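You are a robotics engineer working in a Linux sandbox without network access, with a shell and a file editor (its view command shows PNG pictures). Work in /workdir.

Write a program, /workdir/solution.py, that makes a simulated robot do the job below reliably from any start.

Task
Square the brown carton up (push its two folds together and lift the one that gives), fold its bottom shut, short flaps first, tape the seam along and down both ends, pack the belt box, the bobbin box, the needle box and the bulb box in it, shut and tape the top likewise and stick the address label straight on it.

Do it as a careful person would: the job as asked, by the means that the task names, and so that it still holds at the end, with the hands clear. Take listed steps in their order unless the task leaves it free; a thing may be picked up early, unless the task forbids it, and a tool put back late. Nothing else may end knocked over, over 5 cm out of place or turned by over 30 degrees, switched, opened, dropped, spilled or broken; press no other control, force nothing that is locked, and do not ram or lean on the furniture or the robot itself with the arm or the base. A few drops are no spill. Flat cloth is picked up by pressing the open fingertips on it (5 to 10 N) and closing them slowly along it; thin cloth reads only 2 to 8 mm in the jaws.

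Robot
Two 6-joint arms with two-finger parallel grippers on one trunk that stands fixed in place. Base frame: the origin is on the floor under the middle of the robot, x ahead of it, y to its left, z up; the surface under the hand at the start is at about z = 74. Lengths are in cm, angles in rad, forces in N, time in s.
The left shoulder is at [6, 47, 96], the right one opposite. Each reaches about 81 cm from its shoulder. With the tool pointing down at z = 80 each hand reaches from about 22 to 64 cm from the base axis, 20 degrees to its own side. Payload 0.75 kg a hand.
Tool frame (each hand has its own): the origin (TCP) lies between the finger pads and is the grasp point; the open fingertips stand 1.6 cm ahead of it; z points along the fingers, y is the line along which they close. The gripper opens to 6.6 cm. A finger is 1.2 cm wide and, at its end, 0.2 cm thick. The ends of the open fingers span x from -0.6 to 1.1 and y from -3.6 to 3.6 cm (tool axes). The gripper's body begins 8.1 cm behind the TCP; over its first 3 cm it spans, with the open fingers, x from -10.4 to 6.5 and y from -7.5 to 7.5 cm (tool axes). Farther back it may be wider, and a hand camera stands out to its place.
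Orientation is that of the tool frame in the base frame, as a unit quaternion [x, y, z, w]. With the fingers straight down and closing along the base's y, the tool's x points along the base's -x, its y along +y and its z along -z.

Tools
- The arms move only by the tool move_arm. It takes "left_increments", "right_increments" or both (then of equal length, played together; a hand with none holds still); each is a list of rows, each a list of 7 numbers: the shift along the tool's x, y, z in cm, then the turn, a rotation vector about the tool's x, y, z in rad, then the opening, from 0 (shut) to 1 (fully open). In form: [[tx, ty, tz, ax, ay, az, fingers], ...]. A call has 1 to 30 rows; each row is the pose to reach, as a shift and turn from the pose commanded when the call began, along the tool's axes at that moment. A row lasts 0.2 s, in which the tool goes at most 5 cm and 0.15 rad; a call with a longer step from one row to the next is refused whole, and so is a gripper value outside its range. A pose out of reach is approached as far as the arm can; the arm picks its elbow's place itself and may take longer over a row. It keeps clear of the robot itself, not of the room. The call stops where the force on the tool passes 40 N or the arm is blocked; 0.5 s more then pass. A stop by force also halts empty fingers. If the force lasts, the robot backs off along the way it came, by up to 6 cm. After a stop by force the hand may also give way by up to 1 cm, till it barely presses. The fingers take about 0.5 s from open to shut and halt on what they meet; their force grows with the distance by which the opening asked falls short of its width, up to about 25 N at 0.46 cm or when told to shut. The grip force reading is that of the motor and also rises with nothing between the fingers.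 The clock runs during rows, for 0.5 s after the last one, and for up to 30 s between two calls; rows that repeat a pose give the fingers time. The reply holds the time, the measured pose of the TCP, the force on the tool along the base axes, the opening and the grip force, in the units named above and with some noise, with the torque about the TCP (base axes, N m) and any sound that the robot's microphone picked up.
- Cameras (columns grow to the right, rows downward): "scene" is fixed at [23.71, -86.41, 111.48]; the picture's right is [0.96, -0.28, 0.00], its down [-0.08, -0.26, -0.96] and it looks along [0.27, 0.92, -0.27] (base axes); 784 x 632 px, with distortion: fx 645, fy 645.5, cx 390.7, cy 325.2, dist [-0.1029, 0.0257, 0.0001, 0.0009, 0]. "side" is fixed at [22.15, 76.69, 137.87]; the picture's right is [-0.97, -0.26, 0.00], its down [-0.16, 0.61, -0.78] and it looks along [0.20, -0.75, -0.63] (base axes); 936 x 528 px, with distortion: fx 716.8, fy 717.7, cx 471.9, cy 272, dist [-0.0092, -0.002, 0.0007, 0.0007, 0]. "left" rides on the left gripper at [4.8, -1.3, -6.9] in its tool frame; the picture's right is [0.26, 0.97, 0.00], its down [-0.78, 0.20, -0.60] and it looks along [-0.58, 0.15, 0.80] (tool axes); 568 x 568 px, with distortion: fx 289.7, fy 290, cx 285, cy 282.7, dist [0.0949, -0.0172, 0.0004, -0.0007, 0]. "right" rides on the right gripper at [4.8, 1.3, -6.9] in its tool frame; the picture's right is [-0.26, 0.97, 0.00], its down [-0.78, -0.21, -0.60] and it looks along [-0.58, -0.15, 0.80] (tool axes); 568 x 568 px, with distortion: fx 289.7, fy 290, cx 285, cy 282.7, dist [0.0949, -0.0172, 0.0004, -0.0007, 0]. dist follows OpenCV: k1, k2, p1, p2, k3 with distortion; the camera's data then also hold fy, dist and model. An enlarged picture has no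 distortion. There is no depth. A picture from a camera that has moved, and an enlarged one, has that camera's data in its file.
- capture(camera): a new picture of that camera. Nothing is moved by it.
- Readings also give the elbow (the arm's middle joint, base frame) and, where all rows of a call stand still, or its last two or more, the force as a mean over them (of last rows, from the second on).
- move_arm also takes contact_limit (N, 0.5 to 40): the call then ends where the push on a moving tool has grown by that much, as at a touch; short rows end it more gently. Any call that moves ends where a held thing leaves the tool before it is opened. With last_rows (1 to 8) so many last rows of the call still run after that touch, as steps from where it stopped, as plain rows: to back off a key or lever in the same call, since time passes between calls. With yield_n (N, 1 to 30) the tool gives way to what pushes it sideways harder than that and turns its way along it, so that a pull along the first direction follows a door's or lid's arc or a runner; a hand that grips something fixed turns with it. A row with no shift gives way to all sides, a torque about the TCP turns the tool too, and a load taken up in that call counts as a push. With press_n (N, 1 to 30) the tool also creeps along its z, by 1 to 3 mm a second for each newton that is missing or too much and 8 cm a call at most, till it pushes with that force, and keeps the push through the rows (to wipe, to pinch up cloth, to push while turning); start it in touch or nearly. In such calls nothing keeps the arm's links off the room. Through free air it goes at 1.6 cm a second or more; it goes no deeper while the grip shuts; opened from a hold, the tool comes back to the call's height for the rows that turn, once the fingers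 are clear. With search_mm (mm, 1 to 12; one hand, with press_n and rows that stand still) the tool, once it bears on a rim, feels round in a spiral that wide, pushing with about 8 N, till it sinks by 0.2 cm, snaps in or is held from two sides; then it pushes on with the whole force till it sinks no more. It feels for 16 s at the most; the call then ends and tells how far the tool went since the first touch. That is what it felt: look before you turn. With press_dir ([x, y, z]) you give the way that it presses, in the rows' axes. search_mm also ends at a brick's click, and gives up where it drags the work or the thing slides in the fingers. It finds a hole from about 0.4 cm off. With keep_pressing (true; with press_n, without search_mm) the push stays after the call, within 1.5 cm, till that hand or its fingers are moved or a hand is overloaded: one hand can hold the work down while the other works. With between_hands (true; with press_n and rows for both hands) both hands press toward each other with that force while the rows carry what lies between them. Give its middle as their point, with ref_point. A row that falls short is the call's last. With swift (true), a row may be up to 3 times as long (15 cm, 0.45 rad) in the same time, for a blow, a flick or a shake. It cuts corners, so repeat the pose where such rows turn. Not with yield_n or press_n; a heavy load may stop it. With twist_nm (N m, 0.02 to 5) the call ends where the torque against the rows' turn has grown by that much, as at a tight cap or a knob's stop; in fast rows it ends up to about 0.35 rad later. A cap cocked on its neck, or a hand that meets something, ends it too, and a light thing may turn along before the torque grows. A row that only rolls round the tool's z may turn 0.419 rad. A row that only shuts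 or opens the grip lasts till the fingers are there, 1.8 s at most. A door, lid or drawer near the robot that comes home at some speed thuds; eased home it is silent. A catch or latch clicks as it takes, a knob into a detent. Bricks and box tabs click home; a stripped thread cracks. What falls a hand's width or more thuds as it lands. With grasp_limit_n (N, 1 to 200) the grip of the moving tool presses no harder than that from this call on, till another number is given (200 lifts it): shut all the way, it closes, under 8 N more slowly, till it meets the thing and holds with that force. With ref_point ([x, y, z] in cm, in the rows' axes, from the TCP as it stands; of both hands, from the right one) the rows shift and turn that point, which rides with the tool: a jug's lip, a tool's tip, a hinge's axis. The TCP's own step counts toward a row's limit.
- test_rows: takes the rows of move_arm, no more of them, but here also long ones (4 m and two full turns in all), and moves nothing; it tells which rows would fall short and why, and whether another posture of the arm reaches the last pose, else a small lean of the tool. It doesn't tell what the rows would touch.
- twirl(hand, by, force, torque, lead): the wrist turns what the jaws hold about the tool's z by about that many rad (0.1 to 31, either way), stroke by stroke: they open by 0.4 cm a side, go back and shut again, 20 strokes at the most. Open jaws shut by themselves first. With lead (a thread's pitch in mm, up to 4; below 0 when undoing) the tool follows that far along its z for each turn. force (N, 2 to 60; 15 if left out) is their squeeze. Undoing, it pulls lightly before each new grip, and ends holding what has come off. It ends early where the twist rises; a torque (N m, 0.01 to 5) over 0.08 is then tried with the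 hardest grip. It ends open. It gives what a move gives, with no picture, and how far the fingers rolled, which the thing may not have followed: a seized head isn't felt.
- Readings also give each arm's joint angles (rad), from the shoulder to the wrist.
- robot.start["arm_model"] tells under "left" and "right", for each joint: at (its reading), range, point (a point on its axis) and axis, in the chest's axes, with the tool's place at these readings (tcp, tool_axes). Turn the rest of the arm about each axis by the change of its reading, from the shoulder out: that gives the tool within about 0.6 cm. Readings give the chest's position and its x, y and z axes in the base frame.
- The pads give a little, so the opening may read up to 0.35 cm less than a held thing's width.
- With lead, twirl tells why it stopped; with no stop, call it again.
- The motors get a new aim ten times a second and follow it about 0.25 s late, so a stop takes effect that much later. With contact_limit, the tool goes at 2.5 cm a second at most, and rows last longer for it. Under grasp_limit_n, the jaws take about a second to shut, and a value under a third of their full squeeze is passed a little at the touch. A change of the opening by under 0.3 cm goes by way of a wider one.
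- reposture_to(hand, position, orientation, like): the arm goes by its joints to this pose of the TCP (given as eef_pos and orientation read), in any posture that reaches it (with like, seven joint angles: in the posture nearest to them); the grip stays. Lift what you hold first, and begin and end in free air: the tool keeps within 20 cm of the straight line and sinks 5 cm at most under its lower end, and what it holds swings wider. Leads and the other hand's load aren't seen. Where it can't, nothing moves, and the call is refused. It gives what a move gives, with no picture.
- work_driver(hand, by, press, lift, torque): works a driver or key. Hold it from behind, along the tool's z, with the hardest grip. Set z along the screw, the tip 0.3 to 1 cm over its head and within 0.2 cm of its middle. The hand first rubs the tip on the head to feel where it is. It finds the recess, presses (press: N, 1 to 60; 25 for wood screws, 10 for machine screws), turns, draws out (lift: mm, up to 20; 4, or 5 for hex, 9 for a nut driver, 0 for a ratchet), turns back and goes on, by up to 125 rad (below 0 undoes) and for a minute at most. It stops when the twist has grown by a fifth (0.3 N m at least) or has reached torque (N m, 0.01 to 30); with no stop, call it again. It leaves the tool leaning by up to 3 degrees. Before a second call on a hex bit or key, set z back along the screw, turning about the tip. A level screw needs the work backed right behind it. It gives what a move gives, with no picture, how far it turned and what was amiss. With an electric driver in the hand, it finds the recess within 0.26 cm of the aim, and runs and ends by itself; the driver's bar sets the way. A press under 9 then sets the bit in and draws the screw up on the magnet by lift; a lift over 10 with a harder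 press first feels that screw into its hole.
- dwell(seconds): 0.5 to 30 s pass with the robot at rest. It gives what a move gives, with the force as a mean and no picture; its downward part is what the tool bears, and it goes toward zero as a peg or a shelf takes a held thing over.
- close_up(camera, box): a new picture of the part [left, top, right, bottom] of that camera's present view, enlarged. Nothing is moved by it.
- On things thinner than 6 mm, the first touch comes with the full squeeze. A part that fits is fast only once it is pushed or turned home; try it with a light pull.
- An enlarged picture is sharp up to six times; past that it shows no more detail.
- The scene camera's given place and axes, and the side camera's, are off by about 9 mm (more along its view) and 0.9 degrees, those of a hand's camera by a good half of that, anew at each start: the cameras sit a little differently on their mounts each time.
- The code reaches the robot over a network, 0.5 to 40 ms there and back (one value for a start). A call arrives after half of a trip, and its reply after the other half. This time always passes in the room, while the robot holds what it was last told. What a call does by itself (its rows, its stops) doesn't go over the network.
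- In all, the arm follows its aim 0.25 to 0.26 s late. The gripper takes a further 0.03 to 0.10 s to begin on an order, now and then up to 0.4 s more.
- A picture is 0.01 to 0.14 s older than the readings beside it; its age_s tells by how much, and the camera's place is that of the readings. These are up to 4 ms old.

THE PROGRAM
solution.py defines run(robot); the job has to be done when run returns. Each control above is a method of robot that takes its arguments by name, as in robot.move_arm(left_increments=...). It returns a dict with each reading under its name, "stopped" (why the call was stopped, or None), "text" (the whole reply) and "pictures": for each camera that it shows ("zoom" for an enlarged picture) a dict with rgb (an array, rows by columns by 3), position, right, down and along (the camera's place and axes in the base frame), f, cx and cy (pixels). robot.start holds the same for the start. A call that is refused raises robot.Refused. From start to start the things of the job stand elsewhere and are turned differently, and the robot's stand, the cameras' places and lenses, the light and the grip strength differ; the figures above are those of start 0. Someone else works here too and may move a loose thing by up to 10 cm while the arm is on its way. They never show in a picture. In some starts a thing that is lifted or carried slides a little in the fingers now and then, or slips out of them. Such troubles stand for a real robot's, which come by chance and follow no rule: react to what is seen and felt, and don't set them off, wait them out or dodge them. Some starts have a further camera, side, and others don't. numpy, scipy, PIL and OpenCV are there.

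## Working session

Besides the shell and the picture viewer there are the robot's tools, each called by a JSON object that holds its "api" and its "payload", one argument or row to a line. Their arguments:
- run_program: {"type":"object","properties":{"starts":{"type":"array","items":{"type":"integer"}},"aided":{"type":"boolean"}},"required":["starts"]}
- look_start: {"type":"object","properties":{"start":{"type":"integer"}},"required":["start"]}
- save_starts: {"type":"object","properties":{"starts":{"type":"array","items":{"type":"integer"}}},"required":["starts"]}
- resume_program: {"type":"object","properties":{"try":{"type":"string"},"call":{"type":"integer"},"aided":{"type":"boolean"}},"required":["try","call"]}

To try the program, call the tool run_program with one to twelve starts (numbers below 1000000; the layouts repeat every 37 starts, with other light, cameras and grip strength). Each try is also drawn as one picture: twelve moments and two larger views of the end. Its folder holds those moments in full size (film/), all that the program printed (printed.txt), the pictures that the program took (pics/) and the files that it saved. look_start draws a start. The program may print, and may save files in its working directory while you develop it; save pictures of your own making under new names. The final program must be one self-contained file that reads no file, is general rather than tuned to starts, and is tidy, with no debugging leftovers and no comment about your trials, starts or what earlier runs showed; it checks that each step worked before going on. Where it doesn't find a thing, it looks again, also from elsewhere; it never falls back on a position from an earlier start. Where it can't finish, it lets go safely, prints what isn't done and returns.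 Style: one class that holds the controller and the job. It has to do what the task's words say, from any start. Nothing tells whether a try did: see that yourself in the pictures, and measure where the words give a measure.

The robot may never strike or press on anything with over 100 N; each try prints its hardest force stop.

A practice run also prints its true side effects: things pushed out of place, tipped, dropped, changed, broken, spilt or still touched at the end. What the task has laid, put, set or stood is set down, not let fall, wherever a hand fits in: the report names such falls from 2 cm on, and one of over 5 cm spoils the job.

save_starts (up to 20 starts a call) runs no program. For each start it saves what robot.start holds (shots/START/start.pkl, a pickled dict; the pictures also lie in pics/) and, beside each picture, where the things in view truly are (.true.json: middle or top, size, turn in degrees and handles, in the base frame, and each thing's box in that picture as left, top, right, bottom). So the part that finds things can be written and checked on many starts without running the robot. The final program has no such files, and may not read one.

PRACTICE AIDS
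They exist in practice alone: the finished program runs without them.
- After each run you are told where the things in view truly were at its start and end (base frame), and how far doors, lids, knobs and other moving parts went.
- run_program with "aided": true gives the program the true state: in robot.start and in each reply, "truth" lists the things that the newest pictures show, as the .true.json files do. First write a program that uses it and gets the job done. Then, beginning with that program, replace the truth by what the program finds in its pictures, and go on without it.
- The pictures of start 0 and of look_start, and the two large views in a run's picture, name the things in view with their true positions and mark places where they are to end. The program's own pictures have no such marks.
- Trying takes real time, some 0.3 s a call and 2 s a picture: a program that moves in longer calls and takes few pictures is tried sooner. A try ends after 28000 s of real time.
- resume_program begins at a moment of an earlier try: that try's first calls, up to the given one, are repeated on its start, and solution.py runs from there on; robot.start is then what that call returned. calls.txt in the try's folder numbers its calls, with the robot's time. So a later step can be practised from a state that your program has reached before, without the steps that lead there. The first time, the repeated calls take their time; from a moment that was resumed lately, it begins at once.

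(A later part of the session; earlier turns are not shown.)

View /workdir/tmp/m116.png

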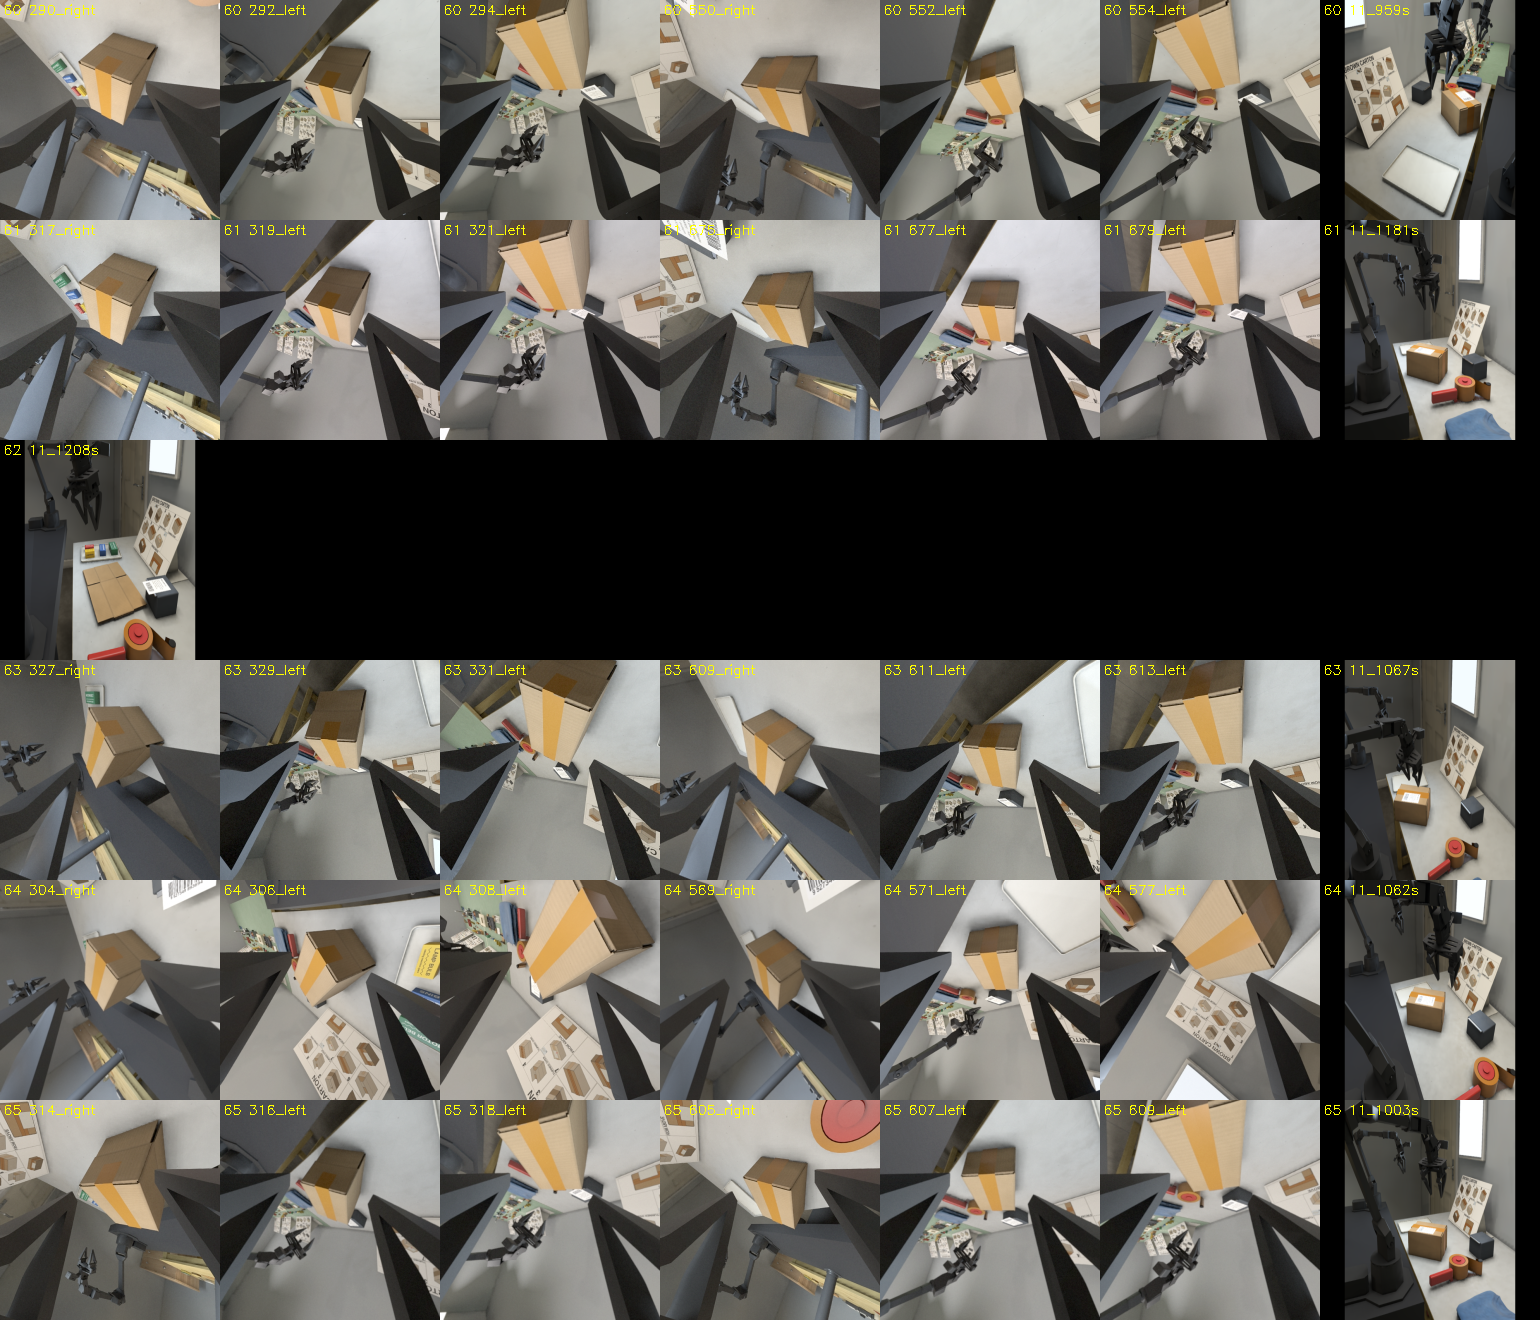

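```bash
cd /workdir && sed -n 1,520p lib/see.py
```

```text
from core import *
from scipy.ndimage import binary_fill_holes, map_coordinates

SHORT, LONG = 0, 1
OWN = {LEFT: 1, RIGHT: -1}
HALF = np.array([11.17, 7.67])
HINGE = (4.7, 5.1)
FLAP, BOARD, SLOT = 7.5, 0.35, 0.75
FLAT = 2.0
LABEL, LABEL_HEIGHT = np.array([11.4, 7.6]), 81.5
GUN_HEIGHT = 76.9
TRAY_FLOOR = 74.4
# colour, size and place on the tray
BOXES = {"belt box": ("green", (11, 5, 3), (10, 0)), "bobbin box": ("blue", (9.5, 4.5, 2.8), (1.5, -0.5)),
         "needle box": ("red", (7, 4, 2.4), (-8.5, 4.25)), "bulb box": ("yellow", (6.8, 3.4, 3.4), (-8.5, -4.25))}
# the hue's middle and half width in degrees, and the saturations at which a colour begins, prevails and is full
COLOURS = {"brown": (31, 15, 0.12, 0.2, 0.38), "red": (0, 16, 0.32, 0.42, 0.52), "green": (145, 35, 0.15, 0.25, 0.35),
           "blue": (218, 22, 0.26, 0.36, 0.46), "yellow": (48, 10, 0.45, 0.55, 0.65), "orange": (30, 14, 0.43, 0.53, 0.63)}
# what is left of the colours where an overexposed picture is clipped
WASHED_OUT = {"brown": (44, 28, 0.008, 0.02, 0.04), "red": (0, 16, 0.05, 0.09, 0.13), "green": (155, 45, 0.008, 0.02, 0.04),
              "blue": (203, 37, 0.008, 0.02, 0.04), "yellow": (54, 16, 0.08, 0.11, 0.14), "orange": (42, 26, 0.3, 0.38, 0.46)}
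CUBE = np.array([(x, y, z) for x in (-1, 1) for y in (-1, 1) for z in (-1, 1)], float)
CUBE_EDGES = np.array([(i, j) for i in range(8) for j in range(i) if np.abs(CUBE[i] - CUBE[j]).sum() == 2])


def frame(xy, azimuth, z=0.0):
    return pose([xy[0], xy[1], z], rot(Z * rad(azimuth)))


def heading(T):
    return np.degrees(np.arctan2(T[1, 0], T[0, 0]))


def lean(azimuth, pitch, roll=0):
    """Tool axes that point toward an azimuth, pitch degrees below level; the housing is on top at roll 0."""
    return rot(Z * rad(azimuth)) @ rot(Y * rad(pitch + 90)) @ rot(Z * rad(roll))


def placed(T, solids):
    return {name: (T @ place, half) for name, (place, half) in solids.items()}


def corners(solids):
    return np.array([apply(T, CUBE * half) for T, half in solids.values()])


def disc(name, centre, radius, height):
    size = [2 * radius * np.cos(np.pi / 16), 2 * radius * np.sin(np.pi / 16), height]
    return {f"{name} {k}": block(centre, size, rot(Z * np.pi * k / 8)) for k in range(8)}


def carton_parts(upper=(0, 0), lower=0, skew=90):
    """Walls and flaps as blocks, about the sleeve's middle: x runs along the long walls and z toward the upper flaps.
    upper holds the angles of the short and the long ones, or of all four; the lower ones are straight at 0 and shut at 90."""
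    d, h = 7.5 * np.cos(rad(skew)), 7.5 * np.sin(rad(skew))
    ring = np.array([[11 + d, -h, 0], [11 - d, h, 0], [-11 - d, h, 0], [-11 + d, -h, 0]])
    parts = {}
    for i, (a, b) in enumerate(zip(ring, np.roll(ring, -1, 0))):
        kind, width = i % 2, np.linalg.norm(b - a)
        out = np.cross(b - a, Z) / width
        middle = (a + b + out * BOARD) / 2
        parts[f"carton wall {i}"] = block(middle, [width, BOARD, 2 * HINGE[kind]], axes(Z, out))
        for part, up, f in (("flap", Z, rad(upper[i % len(upper)])), ("foot", -Z, rad(lower))):
            along = up * np.cos(f) - out * np.sin(f)
            parts[f"carton {part} {i}"] = block(middle + up * HINGE[kind] + along * FLAP / 2, [width - SLOT, BOARD, FLAP],
                                                axes(along, out * np.cos(f) + up * np.sin(f)))
    return parts


def lying(skew):
    """The sleeve's frame where the carton lies on a long wall, from that wall's middle with x toward the top flaps."""
    return pose([0, -7.5 * np.cos(rad(skew)), TABLE + BOARD + 7.5 * np.sin(rad(skew))], np.c_[Y, Z, X])


def lying_carton(skew=FLAT, tilt=0):
    """tilt lifts the whole carton about its left fold."""
    return placed(turn_about(lying(skew), np.array([0, 11, TABLE]), -X * rad(tilt)), carton_parts(skew=skew))


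def standing_carton(skew=90, upper=(0, 0), lower=0):
    """About the sleeve's middle; below a skew of 90 the sharp corners are at +x, +y and opposite."""
    return carton_parts(upper, lower, 180 - skew)


def box_shape(name):
    size = BOXES[name][1]
    return {name: block([0, 0, TRAY_FLOOR + size[2] / 2 + 0.05], np.array(size) - 0.2)}


GUN_RED = {"gun handle": block([-9, 0, 0.15], [12.75, 1.8, 3]), **disc("gun core", [3.4, 2.65, 2.62], 3.71, 0.1)}
GUN_SOLIDS = {"gun handle": block([-9, 0, -0.5], [13, 2.4, 4.4]), **disc("gun roll", [3.4, 2.65, 0], 5.5, 5.8),
              "gun head": block([11.5, -1.4, 0], [7.5, 6.5, 5.8])}
GUN_BODY = {"gun handle": block([-9, 0, 0.05], [12.8, 1.95, 2.9]), **disc("gun roll", [3.4, 2.65, 0.15], 5.25, 4.85),
            "gun roller": block([13.9, -3.4, 0.1], [2.2, 2.2, 4.8]), "gun tape": block([10.45, 0.65, 0.1], [10.5, 0.05, 4.8], rot(Z * rad(-62.2)))}
FEEDER = {"feeder": block([2.4, 0, 77.7], [11, 11, 7.4])}
LABEL_SHAPE = {"label": block([0, 0, LABEL_HEIGHT], [*LABEL, 0.02])}


def project(view, points, T=None):
    T = view["pose"] if T is None else T
    p = (np.asarray(points, float) - T[:3, 3]) @ T[:3, :3]
    return p[..., :2] / np.maximum(p[..., 2:], 0.5) * view["focal"] + view["centre"]


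def silhouette(view, bodies, T=None):
    """The mask that convex bodies, given by their corners, cover in a view."""
    mask = np.zeros(view["rgb"].shape[:2], np.uint8)
    for body in bodies:
        outline = np.round(np.clip(project(view, body, T), -3e4, 3e4) * 16).astype(np.int32)
        cv2.fillConvexPoly(mask, cv2.convexHull(outline), 1, shift=4)
    return mask


def sample(image, uv, outside=0.0, order=1):
    return map_coordinates(image, [uv[..., 1], uv[..., 0]], order=order, cval=outside, output=np.float32)


def colour_map(view, colour):
    """How much each pixel looks like a colour, from 0 to 1."""
    def tint(middle, width, *levels):
        return (np.clip((width - np.abs((hue - middle + 180) % 360 - 180)) / 6 + 0.5, 0, 1)
                * np.interp(saturation * value / (value + 0.04), levels, (0, 0.5, 1)).astype(np.float32))

    if colour not in view:
        rgb = cv2.GaussianBlur(view["rgb"].astype(np.float32) / view["grey"], (0, 0), 0.8)
        hue, saturation, value = cv2.split(cv2.cvtColor(rgb, cv2.COLOR_RGB2HSV))
        if colour == "white":
            likeness = np.clip((rgb.min(2) - 0.7) / 0.6, 0, 1)
        elif colour == "red or orange":
            likeness = np.minimum(colour_map(view, "red") + colour_map(view, "orange"), 1)
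        else:
            likeness = tint(*COLOURS[colour])
            if view["grey"].min() > 248:
                likeness = np.where(value > 0.985, tint(*WASHED_OUT[colour]), likeness)
        if colour != "brown":
            solid = binary_fill_holes(cv2.morphologyEx(likeness, cv2.MORPH_CLOSE, np.ones((3, 3))) > 0.7)
            likeness = np.maximum(likeness, cv2.erode(solid.astype(np.uint8), np.ones((3, 3))))
        view[colour] = (likeness * ~view["hidden"]).astype(np.float32)
    return view[colour]


def outline_matches(view, bodies, colour, reach, T=None):
    """Points on the outline of blocks, as edge and share along it, with the nearest border of the colour and its normal."""
    ends = project(view, bodies, T)[:, CUBE_EDGES].reshape(-1, 2, 2)
    lengths = np.linalg.norm(ends[:, 1] - ends[:, 0], axis=1)
    counts = np.minimum((lengths + 3) // 7, 30).astype(int)
    edge = np.repeat(np.arange(len(ends)), counts)
    share = (np.arange(len(edge)) - np.repeat(np.cumsum(counts) - counts, counts) + 0.5) / counts[edge]
    along = (ends[:, 1] - ends[:, 0])[edge]
    uv, normal = ends[edge, 0] + along * share[:, None], along[:, ::-1] * [1, -1] / lengths[edge, None]
    mask = cv2.morphologyEx(silhouette(view, bodies, T), cv2.MORPH_CLOSE, np.ones((7, 7), np.uint8))
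    side = sample(mask, uv - normal * 1.6, 1, 0) - sample(mask, uv + normal * 1.6, 1, 0)
    keep = (side != 0) & (sample(view["hidden"], uv, 1, 0) == 0)
    edge, share, uv, normal = edge[keep], share[keep], uv[keep], normal[keep] * side[keep, None]
    steps = np.arange(-reach - 2, reach + 2.1, 0.5)
    rays = uv[:, None] + normal[:, None] * steps[:, None]
    profile, blind = sample(colour_map(view, colour), rays), sample(view["hidden"], rays, 1, 0)
    fall = (profile[:, :-8] - profile[:, 8:]) * (1 - np.maximum(blind[:, :-8], blind[:, 8:]))
    best = (fall * (1 - 0.3 * np.abs(steps[4:-4]) / reach)).argmax(1)
    near = np.maximum(fall - 0.2, 0) * (np.abs(np.arange(fall.shape[1]) - best[:, None]) <= 6)
    found = fall[np.arange(len(best)), best] > 0.4
    border = uv + normal * (near @ steps[4:-4] / (near.sum(1) + 1e-9))[:, None]
    return edge[found], share[found], border[found], normal[found], len(found)


def fit_outline(views, shape, guess, spread, colour, cameras=None, reaches=(30, 16, 8, 4)):
    """Adjusts numbers till the outline of shape(numbers) lies on the colour's border in all views.
    A view may name its own "colour" and the "part" of the blocks that has it.
    Gives the numbers and, for each view, how many outline points agree and how many were in sight."""
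    x = guess = np.array(guess, float)
    cameras = cameras or (lambda x: [view["pose"] for view in views])
    for reach in reaches:
        bodies = corners(shape(x))
        matches = [outline_matches(view, bodies[:view.get("part")], view.get("colour", colour), reach, T) for view, T in zip(views, cameras(x))]

        def misses(x):
            ends = corners(shape(x))[:, CUBE_EDGES].reshape(-1, 2, 3)
            return [((project(view, ends[edge, 0] + (ends[edge, 1] - ends[edge, 0]) * share[:, None], T) - border) * normal).sum(1)
                    for view, T, (edge, share, border, normal, _) in zip(views, cameras(x), matches)]

        miss = np.concatenate(misses(x))
        slope = np.array([(np.concatenate(misses(x + d)) - miss) / 1e-3 for d in np.diag(spread) * 1e-3]).T
        step, scale = np.zeros(len(x)), reach / 4
        for attempt in range(8):
            weight = 1 / (1 + ((miss + slope @ step) / (scale * max(4 - attempt, 1))) ** 2) / (3 * scale) ** 2
            step = -np.linalg.solve((slope.T * weight) @ slope + np.eye(len(x)), (slope.T * weight) @ miss + (x - guess) / spread)
        x = x + step * spread
    return x, np.array([((np.abs(miss) < 3.5).sum(), match[4]) for miss, match in zip(misses(x), matches)])


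def likely_places(views, solids, colour, guess, leeway, count=3):
    """The places (x, y, azimuth) within a leeway of the guess where a shape covers most of the colour."""
    bodies = corners(solids)
    middles = bodies.mean(1, keepdims=True)
    points = np.concatenate([middles + (bodies - middles) * s for s in (0.45, 0.85)], 1).reshape(-1, 3)
    points = np.unique(points.round(), axis=0) if len(points) > 100 else points
    size = np.ptp(points[:, :2], axis=0).max()
    steps = np.array([size / 16 + 0.4, size / 16 + 0.4, 4 + 80 / size])
    places = np.stack(np.meshgrid(*[g + np.arange(-(r // d), r // d + 1) * d for g, r, d in zip(guess, leeway, steps)]), -1).reshape(-1, 3)
    spots = points @ spin(2, -rad(places[:, 2])) + (places * [1, 1, 0])[:, None]
    scores = sum(sample((colour_map(view, colour) - 0.5) * ~view["hidden"], project(view, spots), 0, 0).sum(1) for view in views)
    best = []
    for place in places[np.argsort(-scores)[:400]]:
        if len(best) < count and all(np.abs((place - other) / steps).max() > 2.5 for other in best):
            best.append(place)
    return best


def locate(views, shape, colour, guess, leeway, least=0.55):
    """Where a thing stands on the table: x, y, azimuth and the further numbers that its shape takes; None if it is not seen."""
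    def solids(x):
        return placed(frame(x[:2], x[2]), shape(*x[3:]))

    fits = [fit_outline(views, solids, [*place, *guess[3:]], [2, 2, 8, *leeway[3:]], colour, reaches=(40, 24, 14, 8, 5))
            for place in [guess[:3], *likely_places(views, shape(*guess[3:]), colour, guess[:3], leeway[:3])]]
    TRACE.append((colour, fits))
    fits = [(x, agree, seen) for x, tally in fits for agree, seen in [tally.sum(0)] if agree > max(least * seen, 12)]
    if not fits:
        return None
    cover = 0
    for view in views:
        masks = np.array([silhouette(view, corners(solids(x))) & ~view["hidden"] for x, _, _ in fits])
        cover += (masks * (2 * colour_map(view, colour) - 1)).sum((1, 2)) / (masks.sum((1, 2)).max() + 300)
    TRACE.append(cover)
    return max((fit for fit, share in zip(fits, cover) if share > cover.max() - 0.25), key=lambda fit: 2 * fit[1] - fit[2])[0]


TRACE = []


class Eyes(Arms):
    def __init__(self, robot):
        super().__init__(robot)
        self.grey, self.places = {}, {}
        self.scene_error = np.eye(4)

    # ---- seeing

    def develop(self, camera, picture):
        """A picture without distortion, with its camera's pose and the parts that the robot hides."""
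        focal, centre = np.array([picture["f"], picture.get("fy", picture["f"])]), np.array([picture["cx"], picture["cy"]])
        lens = np.array([[focal[0], 0, centre[0]], [0, focal[1], centre[1]], [0, 0, 1]]), np.array(picture.get("dist", np.zeros(5)), float)
        view = {"camera": camera, "rgb": cv2.undistort(picture["rgb"], *lens), "focal": focal, "centre": centre}
        hidden = (cv2.undistort(np.full(picture["rgb"].shape[:2], 255, np.uint8), *lens) < 255).astype(np.uint8)
        if camera in HANDS:
            view["joints"] = self.joints(camera) - self.offset[camera]
            view["pose"] = self.at(camera) @ self.mount[camera]
            points = hand_spheres(self.gap(camera) / FULL_GAP)[:40, :3]
            fingers = points[0::4].tolist() + points[1::4].tolist(), points[2::4].tolist() + points[3::4].tolist()
            hidden |= cv2.dilate(silhouette(view, fingers, self.mount[camera]), cv2.getStructuringElement(cv2.MORPH_ELLIPSE, (31, 31)))
        else:
            view["pose"] = self.scene_error @ camera_pose(picture)
        for h in set(HANDS) - {camera}:
            hand, (elbow, wrist) = self.body(h, self.joints(h))[0][0], self.chain(h, self.joints(h))[:2]
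            limbs = [np.r_[a + CUBE * 3.2, b + CUBE * 3.2] for a, b in ((self.shoulder[h], elbow), (elbow, wrist), (wrist, hand[98]))]
            limbs += [np.concatenate([part + d for d in CUBE * 0.5]) for part in (hand[:40], hand[40:80], hand[80:98])]
            hidden |= silhouette(view, [limb for limb in limbs if apply(inv(view["pose"]), limb)[:, 2].min() > 1])
        view["hidden"] = cv2.dilate(hidden, np.ones((5, 5), np.uint8)) > 0
        if camera not in self.grey:
            spots = project(view, np.array(grid(np.arange(29, 62, 1.5), np.arange(-50, 45, 1.5), (TABLE,)))[:, :3]).round().astype(int)
            spots = spots[sample(view["hidden"], spots, 1, 0) == 0]
            seen = view["rgb"][spots[:, 1], spots[:, 0]].astype(np.float32)
            seen = seen[(np.ptp(seen, axis=1) < 0.24 * seen.max(1)) & (seen.max(1) > 70)]
            if len(seen) > 40:
                self.grey[camera] = np.median(seen, 0)
        view["grey"] = self.grey.get(camera, np.full(3, 150, np.float32))
        return view

    def look(self, camera):
        return self.develop(camera, self.call("capture", camera=camera)["pictures"][camera])

    def keen(self, h):
        """That hand, or the other one if its camera is too bright to tell white from the table."""
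        return HANDS[h == LEFT] if np.max(self.grey.get(h, 0)) > 230 else h

    def vantages(self, h, target, distance, count=1500, pitch=35):
        """Free postures from which a hand's camera sees a point from about that far, beside its fingers."""
        pitch, azimuth, roll, tilt, reach = self.rng.uniform([pitch, 0, 0, 14, 0.85], [90, 360, 360, 24, 1.2], (count, 5)).T
        R = spin(2, rad(azimuth)) @ spin(1, rad(pitch + 90)) @ spin(2, rad(roll))
        eyes = np.tile(np.eye(4), (count, 1, 1))
        eyes[:, :3, 3], eyes[:, :3, :3] = target - R[:, :, 2] * (reach * distance)[:, None], R @ spin(0, -rad(tilt))
        Q = self.ik(h, eyes @ inv(self.mount[h]))
        Q = Q[self.leeway(h, Q) > 0.15]
        return Q[self.clearance(h, Q, opening=1) > 3] if len(Q) else Q

    def look_from(self, h, target, distance=28, besides=(), facing=Z):
        """A picture of a point from the nearest vantage that faces it well and is not close to one of the earlier views."""
        Q = self.vantages(h, np.asarray(target, float), distance, 4000, 10 + 25 * facing[2])
        if not len(Q):
            return self.look("scene")
        p, R = self.chain(h, Q)[2:]
        eyes = p + R @ self.mount[h][:3, 3]
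        crowding = sum(np.maximum(15 - np.linalg.norm(eyes - view["pose"][:3, 3], axis=1), 0) for view in besides)
        slant = np.maximum(0.6 - (eyes - target) @ facing / np.linalg.norm(eyes - target, axis=1), 0)
        self.travel(h, Q[np.argmin(np.abs(Q - self.aim[h]).sum(1) + crowding + 40 * slant)], opening=1)
        return self.look(h)

    def find(self, name, h, shape, colour, guess, leeway, views, least=0.55):
        """Locates a thing in the given views; where that fails, the hand looks for it from elsewhere."""
        views, h = list(views), HANDS[h == LEFT] if len(self.load[h]) else h
        for attempt in range(4):
            x = locate(views[-3:] if attempt else views, shape, colour, guess, leeway, least)
            if x is not None:
                self.places[name] = x
                return x
            leeway = [max(leeway[0], 12), max(leeway[1], 12), max(leeway[2], 30), *leeway[3:]]
            views += [self.look("scene"), self.look_from(h, [*guess[:2], TABLE + 4], 34, views)]
        raise Stuck(f"the {name} was not found")

    def park(self, h):
        self.travel(h, tip([33, 36 * OWN[h], 103], lean(-25 * OWN[h], 70)), opening=None if len(self.load[h]) else 1)

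    def calibration_views(self, h, target, count=10):
        """Pictures of a point from postures that are as unlike as can be."""
        Q = self.vantages(h, target, 33, 4000)
        chosen, weights = [self.aim[h]], np.array([2, 2, 2, 1, 1, 0.6])
        while len(chosen) <= count:
            chosen.append(Q[np.argmax(np.min([np.linalg.norm((Q - q) * weights, axis=1) for q in chosen], 0))])
        views, chosen = [], chosen[1:]
        while chosen:
            with suppress(Stuck):
                self.travel(h, chosen.pop(int(np.argmin([np.abs(q - self.aim[h]).sum() for q in chosen]))))
            views.append(self.look(h))
        self.park(h)
        return views

    def calibrate(self):
        """Finds the joints' and the cameras' errors from many views of the flat carton, and gives those views."""
        scene = self.look("scene")
        rough = likely_places([scene], lying_carton(), "brown", (45, 0, 0), (14, 22, 25))[0]
        target = apply(frame(rough[:2], rough[2]), [0, -7.5, TABLE + 1])
        self.solids["unseen"] = block([52, 0, TABLE], [56, 150, 18])
        self.solids["card"] = block([rough[0] + 32, rough[1] + 5, TABLE], [32, 56, 56])
        for h in HANDS:
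            self.park(h)
        for attempt in range(3):
            views = [view for h in HANDS for view in self.calibration_views(h, target)] + [self.look("scene")]

            def mounts(x):
                return {camera: T @ pose(e[:3], rot(e[3:])) for (camera, T), e in zip(given.items(), x[3:21].reshape(3, 6))}

            def cameras(x):
                mount, offset = mounts(x), dict(zip(HANDS, x[21:].reshape(2, 6)))
                return [self.fk(h, view["joints"] + offset[h]) @ mount[h] if h in HANDS else mount[h] for view in views for h in [view["camera"]]]

            given = {LEFT: self.mount[LEFT], RIGHT: self.mount[RIGHT], "scene": scene["pose"]}
            rough = likely_places(views, lying_carton(), "brown", rough, (13, 13, 15))[0]
            spread = np.r_[3, 3, 5, np.tile(np.r_[0.35, 0.35, 0.6, rad([0.5] * 3)], 2), 0.7, 0.7, 1.2, rad([0.9] * 3),
                           np.tile(rad([1.2, 1, 1, 2, 3, 3]), 2)]
            x, tally = fit_outline(views, lambda x: placed(frame(x[:2], x[2]), lying_carton()), np.r_[rough, np.zeros(30)], spread,
                                   "brown", cameras, (45, 30, 30, 16, 8, 4, 4))
            TRACE.append(("calibration", x, tally))
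            if np.mean(tally[:, 0] > 0.6 * tally[:, 1]) > 0.85:
                break
        else:
            raise Stuck("the flat carton could not be measured")
        for view, T in zip(views, cameras(x)):
            view["pose"] = T
        self.mount, self.offset = mounts(x), dict(zip(HANDS, x[21:].reshape(2, 6)))
        self.scene_error = self.mount.pop("scene") @ inv(given["scene"])
        for h in HANDS:
            self.aim[h] = self.aim[h] + self.offset[h]
        self.places["carton"] = np.r_[x[:3], FLAT]
        return views

    def forget(self, prefix):
        self.solids = {name: solid for name, solid in self.solids.items() if not name.startswith(prefix)}

    def note(self, prefix, T, solids):
        self.forget(prefix)
        self.solids.update(placed(T, solids))

    def find_box(self, name, views, guess, leeway):
        x = self.find(name, LEFT, lambda: box_shape(name), BOXES[name][0], guess, leeway, views)
        self.note(name, frame(x[:2], x[2]), box_shape(name))
        return frame(x[:2], x[2], TRAY_FLOOR + BOXES[name][1][2] / 2)

    def find_gun(self, views, guess, leeway):
        x = self.find("tape gun", RIGHT, lambda: placed(pose(Z * GUN_HEIGHT), GUN_RED), "red", guess, leeway, views)
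        G = frame(x[:2], x[2], GUN_HEIGHT)
        self.note("gun", G, GUN_SOLIDS)
        return G

    def find_label(self, views, guess, leeway):
        x = self.find("address label", self.keen(RIGHT), lambda: LABEL_SHAPE, "white", guess, leeway, views)
        self.note("feeder", frame(x[:2], x[2]), {**FEEDER, "feeder's label": LABEL_SHAPE["label"]})
        return frame(x[:2], x[2], LABEL_HEIGHT)

    def table_edge(self, views, x, y):
        """How far ahead the light table top begins, before the flat carton at x, y."""
        xs = np.arange(x - 14, 17, -0.5)
        spots = np.array(grid(xs, y + np.arange(-30, 20, 2), (TABLE,)))[:, :3]
        light = [np.where(sample(view["hidden"], uv, 1, 0) == 0, sample(view["rgb"][..., 1], uv, 0, 0) / view["grey"][1], np.nan).reshape(len(xs), -1)
                 for view in views for uv in [project(view, spots)]]
        return np.max(xs[np.nanmedian(np.concatenate(light, 1), 1) < 0.6], initial=17)

    def survey(self):
        """Finds everything on the table and notes it as solids."""
        views = self.calibrate()
        x, y, azimuth = self.places["carton"][:3]
        self.solids["card"] = block([x + 42, y + 6, TABLE], [32, 44, 56])
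        self.edge = self.table_edge(views, x, y)

        def sights(h, target):
            nearest = sorted((view for view in views if not sample(view["hidden"], project(view, [target]), 1, 0)[0]),
                             key=lambda view: (self.keen(view["camera"]) != view["camera"], np.linalg.norm(view["pose"][:3, 3] - target)))
            return nearest[:3] + [self.look_from(h, target, 34), views[-1]]

        seen = sights(LEFT, np.array([x - 1, y + 27, TABLE + 3]))
        boxes = np.array([self.find_box(name, seen, (x - 1, y + 27, 0), (22, 16, 90))[:2, 3] for name in BOXES]) @ [1, 1j]
        places = np.array([place for _, _, place in BOXES.values()]) @ [1, 1j]
        trays = [(boxes[i] - places[i] * turn / abs(turn), turn / abs(turn))
                 for i in range(4) for j in range(i) for turn in [(boxes[i] - boxes[j]) / (places[i] - places[j])]]
        centre, turn = min(trays, key=lambda tray: np.abs(tray[0] + tray[1] * places - boxes).sum())
        self.solids["tray"] = block([centre.real, centre.imag, TABLE], [30.5, 20.5, 2.6], rot(Z * np.angle(turn)))
        self.park(LEFT)
        self.find_gun(sights(RIGHT, np.array([x - 2, y - 42, TABLE + 3])), (x - 2, y - 44, 0), (14, 16, 40))
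        self.find_label(sights(self.keen(RIGHT), np.array([x + 21, y - 27, LABEL_HEIGHT])), (x + 21, y - 27, 0), (12, 14, 35))
        self.park(LEFT)
        self.forget("unseen")
        self.note("carton", frame((x, y), azimuth), lying_carton())
```

```bash
cd /workdir && sed -n 1,330p lib/job.py
```

```text
from see import *
from collections import Counter
from functools import partial

LEDGE, FOLD = -HINGE[LONG] - FLAP, 11.7
UPSIDE_DOWN, UPRIGHT, CLASP = 86.6, 79.3, 82.95
BENT, ROOF, SPREAD = 133, 54, -35
# where each box lies along the carton, and on what height
SLOTS = {"belt box": (-3.0, 74.7), "bobbin box": (3.1, 74.7), "needle box": (0, 77.5), "bulb box": (0, 79.9)}
SHORT_STEPS = (0, 15, 30, 45, 60, 75, 90, 105, 120, 135, 145, 155)
TOP, END = 5.3, 11.35
ROLLER, ROLLER_RADIUS = np.array([13.7, -3.2, 0.1]), 1.2
WALL = END + ROLLER_RADIUS
GUN_SPHERES = np.array([(-13.5, 0, 0, 2), (-10, 0, 0, 2), (3.4, 2.65, 0, 6), (13.7, -3.2, 1.5, 1.7), (13.7, -3.2, -1.5, 1.7), (10.5, -1.2, 0, 3)])
GUN_GRIP = tip([-6.2, 0, -2.3], axes(-Z + X * 0.05, -Y))
GUN_WIDTH, GUN_SAG, GUN_NOSE = 2.3, 49, np.array([15, -3.2, -2.9])
GUN_HELD = inv(tip([-5.7, 0, -1.7], axes(-Z * np.cos(rad(GUN_SAG)) + X * np.sin(rad(GUN_SAG)), -Y)))
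# the gun rolled and swung a little, so that neither its weight nor a push on the roller buckles it in the jaws
BRACED = turn_about(turn_about(np.eye(4), np.array([-5.5, 0, -1.35]), Y * rad(2)), ROLLER, -X * rad(13))
BITE, LABEL_SPOT = 1.6, frame((0, 3.3), 180, TOP)
TAPE_WAY = [(-15, 2.5, -10), (-15, -5, -20), (-12.5, 0.5, -20), (-10, 1.2, 0), (0, 1.2, 14), (11.8, 1.2, 45), (13.7, -0.4, 57), (12.5, -6, 57),
            (14.5, -6.5, 30), (18, -5, 22), (19, 1, 15)]


def nearby(centre, *steps):
    """Places on a grid round a centre, the nearest first; an angle of 3 degrees counts like 1 cm."""
    moves = np.stack(np.meshgrid(*steps), -1).reshape(-1, 3)
    return [frame(p[:2], p[2]) for p in centre + moves[np.argsort(np.linalg.norm(moves / [1, 1, 3], axis=1), kind="stable")]]


def at_fold(h, skew, tilt, roll=1, gap=0.0, drop=0.5):
    """The fingers' flank against the lying carton's left or right fold."""
    s, f = OWN[h], rad(skew)
    point = np.array([0, s * (FOLD + gap), TABLE + 0.2]) + (h == RIGHT) * np.array([0, -15 * np.cos(f), 15 * np.sin(f) - drop])
    return tip(point, axes(-Z - Y * s * np.tan(rad(tilt)), X * s * roll))


def lower_tip(T):
    return np.array([0, -3.4 * np.sign(T[2, 1]), TIP])


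def under_fold(skew, tilt, along, roll, gap=0.0):
    """The lower one of the open fingers under the lying carton's right fold."""
    f = rad(skew)
    return tip([along, -10.8 - 15 * np.cos(f) - gap, TABLE + 15 * np.sin(f)], axes(-Z + Y * np.tan(rad(tilt)), Y * roll), -3.4 * roll)


def on_ledge(pitch, turn, roll, back=0.0, height=BOARD):
    """The lower one of the open fingers at the strip of the lower layer that sticks out at the flat carton's near edge."""
    R = rot(-Z * rad(turn)) @ axes(X * np.cos(rad(pitch)) - Z * np.sin(rad(pitch)), Z * roll)
    return tip([LEDGE - back - 0.6 * np.sin(rad(turn)), -1.5, TABLE + height], R, -3.4 * roll)


def on_upper_flap(skew, across, azimuth, roll, pitch, depth):
    """The jaws on the near flap of the lying sleeve's upper wall, in the sleeve's frame."""
    return tip([across, 7.5 * np.sin(rad(skew)) + BOARD / 2, LEDGE + depth], axes([np.tan(rad(azimuth)), -np.tan(rad(pitch)), 1], Y * roll))


def flap(kind, sign, angle):
    """The frame in the middle of an upper flap's hinge: x along it, y out of the outer face, z toward the free edge."""
    n, f = np.eye(3)[kind] * sign, rad(angle)
    return pose(n * HALF[kind] + Z * HINGE[kind], axes(Z * np.cos(f) - n * np.sin(f), n * np.cos(f) + Z * np.sin(f)))


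def on_short_flap(h, angle, slant, gap=0.3):
    s = OWN[h]
    inward = np.interp(angle, [0, 90, 150], [20, 25, 0] if h == LEFT else [5, 8, 0])
    slant, across = np.interp(angle, [0, 150], [10, slant]), np.interp(angle, [90, 150], [0, (slant - 4) / 6])
    point = apply(flap(SHORT, s, angle), [0, gap, np.interp(angle, [0, 90, 135], [6.3, 5, 4])])
    return tip(point + Y * s * across, axes(-Z - X * s * np.tan(rad(inward)) + Y * s * np.tan(rad(slant)), -X * s))


def on_long_flap(h, K, angle, gap=0.3):
    point = apply(K @ flap(LONG, -OWN[h], angle), [0, gap, np.interp(angle, [0, 90], [6.3, 5])])
    return tip(point, lean(-90, np.interp(angle, [0, 90], [30, 38])) if h == LEFT else lean(90, 40))


def beside_seam(K, height=0.0, along=3):
    return K @ tip([along, -6.3, TOP + height], lean(104, 38))


def astride(K, height, pitch, turn):
    """The open left fingers on both sides of the seam, pointing along it to its far end."""
    return K @ tip([4.5, 0, TOP + height], lean(180 + turn, pitch))


def on_wall(h, T, turned, slant, gap=0.0):
    """The fingertips at the middle of a long wall while the carton turns over; the left ones turn with it."""
    point = np.array([0, -OWN[h] * (8.2 + gap), 0])
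    if h == LEFT:
        pitch = rad(36) * np.cos(rad(turned))
        return T @ tip(point, rot(Y * rad(slant)) @ axes(Y * np.cos(pitch) - Z * np.sin(pitch), X))
    facing = np.degrees(np.arctan2(-T[1, 1], -T[0, 1]))
    return tip(apply(T, point), lean(90 + (facing - 90) * (0.25 + slant / 60), 35))


def gun_at(along, height, angle):
    """The gun in the carton's frame, its roller at a point over the seam; the angle leans its handle forward."""
    x, y = rot(Y * rad(angle)) @ -Z, rot(Y * rad(angle)) @ -X
    R = np.c_[x, y, np.cross(x, y)]
    return pose([along, 0, TOP + height] - R @ ROLLER, R)


def label_at(along, height, pitch):
    """The label with its pinched point at a place, that end sloping down toward the free one."""
    return pose([along, 0, height], rot(Y * rad(pitch))) @ pose(X * (LABEL[0] / 2 - BITE))


def hanging_label(sag):
    """The pinched third of the label and the rest, which hangs from it."""
    length, width = LABEL
    return {"label end": block([-length / 3, 0, 0], [length / 3, width, 0.02]),
            **placed(pose(-X * length / 6, rot(Y * rad(sag))), {"label": block([length / 3, 0, 0], [length * 2 / 3, width, 0.02])})}


def gun_spheres(held):
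    return np.c_[apply(held, GUN_SPHERES[:, :3]), GUN_SPHERES[:, 3]]


class Job(Eyes):
    def __init__(self, robot):
        super().__init__(robot)
        self.done, self.level, self.feet, self.upper = 0, UPSIDE_DOWN, 0, (0, 0)
        self.gun_home, self.gun_out, self.bound_for, self.way_back = None, False, None, {}

    # ---- the order of the work

    def steps(self):
        """What there is to do, how it is done, and how many steps to go back where it fails."""
        def shut(side):
            return [(f"move the carton to shut its {side}", self.to_work, 0), (f"fold the short {side} flaps", self.fold_short_flaps, 1),
                    (f"fold the long {side} flaps", self.fold_long_flaps, 1), (f"make room to tape the {side}", self.to_taping, 0),
                    ("take the tape gun", self.take_gun, 0), (f"hold the {side} shut", self.hold_flaps, 1), (f"tape the {side}", self.tape, 3),
                    ("put the tape gun back", self.return_gun, 0), (f"check the {side}'s tape", self.check_tape, 5)]

        def pack(name):
            return [(f"pack the {name}", partial(self.pack_box, name), 0), (f"see the {name} in the carton", partial(self.check_box, name), 1)]

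        return [("find the things", self.survey, 0), ("ease the carton's creases", self.loosen, 0), ("push its folds together", self.squeeze, 1),
                ("stand it up", self.stand_up, 0), ("square it", self.square_up, 0), *shut("bottom"),
                ("turn the carton over", self.turn_over, 0), ("spread its flaps", self.spread_flaps, 0),
                *[step for name in BOXES for step in pack(name)], *shut("top"),
                ("take the address label", self.take_label, 0), ("lay it on the carton", self.lay_label, 1), ("press it on", self.press_label, 0)]

    def work(self):
        steps, failures = self.steps(), Counter()
        while self.done < len(steps):
            what, step, back = steps[self.done]
            try:
                step()
                self.done += 1
                self.save(what)
            except (Stuck, ValueError, self.robot.Refused) as trouble:
                print(f"Could not {what}: {trouble}.")
                self.trouble(what)
                failures[self.done] += 1
                self.let_go()
                if failures[self.done] > 3:
                    print("Not done:", "; ".join(what for what, _, _ in steps[self.done:]) + ".")
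                    return
                self.done -= back
        print("The carton is packed, taped and labelled.")

    def let_go(self):
        """Puts down what the hands hold and takes them out of the way."""
        actions = [self.set_back, *[partial(self.withdraw, h) for h in (RIGHT, LEFT)], self.return_gun, *[partial(self.park, h) for h in HANDS]]
        for action in actions:
            with suppress(Stuck, self.robot.Refused):
                action()

    def set_back(self):
        """Takes a held thing back along the way by which it was lifted, and lets go of it there."""
        ways, self.way_back = self.way_back, {}
        if ways and all(self.grips(h, self.held_width) for h in ways):
            h = next(iter(ways))
            i = int(np.argmin([span(self.at(h), T, 5, 0.5) for T in ways[h]]))
            if len(ways) == 1:
                self.travel(h, ways[h][i], margin=1, ignore=self.held_name)
            self.move(**{h: way[i::-1] for h, way in ways.items()}, speed=5, hold=1)

    def withdraw(self, h):
        """Backs a hand out of whatever it touches; unless it has the tape gun, it opens a little first."""
        if not (h == RIGHT and self.has_gun()):
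            self.move(grip={h: min(self.gap(h) / FULL_GAP + 0.15, 1)}, hold=2)
            self.load[h] = NO_LOAD
        T = self.goal(h)
        ways = [[T, shift(T, Z * up - T[:3, 2] * back), shift(T, Z * (up + rise) - T[:3, 2] * back)]
                for rise in (11, 7, 3) for up, back in ((1, 4), (3, 1), (1, 1))]
        self.move(**{h: self.best(ways, lambda way: self.rate(h, way[1:], ("carton",)), enough=0.5)[0]}, speed=5)

    def grips(self, h, width):
        return max(width - 0.6, width / 4) < self.gap(h) < max(width + 0.4, 1.7)

    def lift(self, name, width, **ways):
        """Checks that the shut jaws hold a thing that wide, and notes the way by which it can be set back."""
        self.say("gaps", [self.gap(h) for h in ways])
        if not all(self.grips(h, width) for h in ways):
            raise Stuck(f"the jaws missed the {name}")
        self.way_back, self.held_name, self.held_width = ways, name, width

    def release(self, **openings):
        self.move(grip=openings, hold=2)
        self.way_back = {}
        for h in openings:
            self.load[h] = NO_LOAD

    # ---- choosing places and ways

    def room_for(self, solids):
        """How far the carton, given as blocks, stays from the other things and from toppling over the table's edge."""
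        others = [solid for name, solid in self.solids.items() if not name.startswith(("carton", "table"))]
        points = np.concatenate([apply(T, np.array(grid((-1, -0.5, 0, 0.5, 1), (0,), (-1, 1)))[:, :3] * half) for T, half in solids.values()])
        return min(block_distances(points, others).min(), block_distances(corners(dict(enumerate(others))), solids.values()).min(),
                   points[:, 0].mean() - self.edge - 4.5)

    def around(self, T, solids):
        """The known solids with the carton elsewhere."""
        return {**{name: solid for name, solid in self.solids.items() if not name.startswith("carton")}, **placed(T, solids)}

    def pick_way(self, h, T, ways, enough=1.5, **options):
        """The roomiest of some ways that are given in the frame T, and its room."""
        return self.best(ways, lambda way: self.rate(h, T @ np.array(way), **options), enough=enough)

    def line_up(self, T, choose, find, openings):
        """Brings hands to the start of their ways at a thing and looks again, till the thing is where it was expected."""
        def approach():
            for h, way in ways.items():
                if self.opening[h] != openings[h] or span(self.goal(h), T @ way[0], 2, 0.12) > 1:
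                    self.travel(h, T @ way[0], opening=openings[h], margin=1.5)
            self.settle(*ways)

        for attempt in range(4):
            ways = {h: way for h in openings for way, room in [choose(h, T)] if room > -1.5}
            if len(ways) < len(openings):
                raise Stuck("the hands have no room to work")
            approach()
            expected, T = T, find()
            if span(expected, T, 1.5, 0.1) < 1:
                approach()
                return T, ways
        raise Stuck("a thing does not stay in its place")

    def glances(self, *hands):
        return [self.look("scene")] + [self.look(h) for h in hands if self.gap(h) > 3.5]

    # ---- squaring up

    def find_lying(self, skew=None, hands=HANDS, leeway=(12, 12, 20, 8, 0.01)):
        guess = np.r_[self.places["carton"][:3], self.places["carton"][3] if skew is None else skew, 0]
        x = self.find("carton", RIGHT, lying_carton, "brown", guess, leeway, self.glances(*hands))
        self.note("carton", frame(x[:2], x[2]), lying_carton(*x[3:]))
        return frame(x[:2], x[2])

    def expect_carton(self, T, *shape):
        self.places["carton"] = np.r_[T[:2, 3], heading(T), shape]

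    def fold_way(self, h, L):
        """Down to the table beside a fold."""
        ways = [[shift(at_fold(h, FLAT, tilt, roll, 1), Z * z) for z in (4, 0)]
                for roll in (-OWN[h], OWN[h]) for tilt in ((17, 10) if h == LEFT else (25, 21, 17, 13))]
        return self.pick_way(h, L, ways, 1.1, ignore=("arm", "carton", "table"), opening=0.7)

    def drag_way(self, h, L, goal):
        """Down onto the flat carton near a fold, and along with it to a goal."""
        steps = [(inv(L) @ blend(L, goal, share), z) for share, z in ((0, 4), (0, 0.6), (0.1, 0.6), (0.5, 0.6), (1, 0.6))]
        ways = [[T @ shift(at_fold(h, FLAT, tilt, roll, -4), [along, 0, z]) for T, z in steps]
                for tilt in (8, 16, 24) for along in (0, -5) for roll in (-OWN[h], OWN[h])]
        return self.pick_way(h, L, ways, ignore=("arm", "carton", "table"), opening=0.7)

    def ledge_way(self, L):
        ways = [[on_ledge(pitch, turn, roll, *at) for at in ((2, 3.5), (2, 0), (-0.5, BOARD))]
                for turn in (0, 20, 40) for pitch in (38, 44) for roll in (1, -1)]
        return self.pick_way(LEFT, L, ways, 0.9, ignore=("arm", "carton"), touch=("table",), opening=1)

    def hook_way(self, L):
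        ways = [[shift(under_fold(0, tilt, along, roll, 1.4), Z * z) for z in (4, 0)]
                + [under_fold(skew, tilt + skew, along, roll) for skew in (0, 7, 14, 20)]
                for tilt in (32, 27, 22) for along in (0, -3, 3) for roll in (1, -1)]
        return self.pick_way(RIGHT, L, ways, 0.6, ignore=("arm", "carton", "table"), opening=1)

    def push(self, h, T, force, point=(0, 0, TIP)):
        return self.loaded(h, T, np.asarray(force, float), point)

    def between_folds(self, h, L, way, force, skew=FLAT, extra=-3 * Z):
        """The pose at which a hand, that came by this way, presses on its fold of the lying carton."""
        R = way[0][:3, :3]
        roll = np.sign(R[0, 1]) * OWN[h]
        tilt = np.interp(skew, [25, 70], [np.degrees(np.arccos(-R[2, 2])), 26 if h == RIGHT or roll < 0 else 38])
        T = L @ at_fold(h, skew, tilt, roll, 0, np.interp(skew, [20, 70], [0.5, 1.7]))
        return self.push(h, shift(T, Z * np.interp(skew, [50, 62], [0, 1.2 * (h == LEFT)])), -OWN[h] * force * L[:3, 1] + extra)

    def tips_apart(self):
        return np.linalg.norm(self.tip_at(LEFT) - self.tip_at(RIGHT))

    def make_room(self):
        """Presses on the flat carton and slides it to where the hands have room to open it."""
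        shapes = [lying_carton(skew) for skew in (FLAT, 16, 30)]
        ratings = (*[lambda L, shape=shape: self.room_for(placed(L, shape)) - 0.3 for shape in shapes],
                   *[lambda L, h=h: self.fold_way(h, L)[1] - 0.2 for h in HANDS], lambda L: self.ledge_way(L)[1], lambda L: self.hook_way(L)[1] + 0.3)
        x = self.places["carton"]
        L = frame(x[:2], x[2])
        goal, room = self.best(nearby(x[:3], np.arange(-4, 11), np.arange(-7, 6), np.arange(-20, 17, 4)), *ratings, enough=0.9)
        self.say("place", x[:3], goal[:2, 3], heading(goal), room)
        for attempt in range(4):
            if self.best([L], *ratings)[1] > room - 0.6:
                break
            L, ways = self.line_up(L, lambda h, L: self.drag_way(h, L, goal), self.find_lying, {LEFT: 0.7, RIGHT: 0.7})
            ways = {h: L @ np.array(self.drag_way(h, L, goal)[0]) for h in HANDS}
            self.move(**{h: [way[0], self.push(h, way[1], -5 * Z)] for h, way in ways.items()}, speed=5, hold=1)
            self.mark("pressed")
            pulls = {h: np.clip((way[-1] - way[1])[:3, 3], -1.5, 1.5) for h, way in ways.items()}
            self.move(**{h: [self.push(h, T, pulls[h] - 5 * Z) for T in way[2:]] for h, way in ways.items()}, speed=4, hold=1)
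            self.mark("slid")
            self.move(**{h: [shift(self.at(h), Z * z) for z in (0.5, 4)] for h in HANDS})
            self.expect_carton(goal, FLAT)
            L = self.find_lying()
            self.say("dragged to", self.places["carton"])
        return L

    def touch_table(self, h, above, table, point=(0, 0, TIP)):
        """Sets a fingertip down on the table, and tells by how much that is higher than at the given pose."""
        self.move(**{h: [above, self.push(h, table, -4 * Z, point)]}, speed=4, hold=1)
        return apply(self.at(h), point)[2] - apply(table, point)[2]

    def skim(self, h, level, direction, *distances):
        """Leads a fingertip along just over the table; one that leans would jam if it slid on it."""
        self.move(**{h: level}, speed=3)
        self.creep(h, *(shift(level, direction * d) for d in distances))

    def pin_ledge(self, L, way):
```

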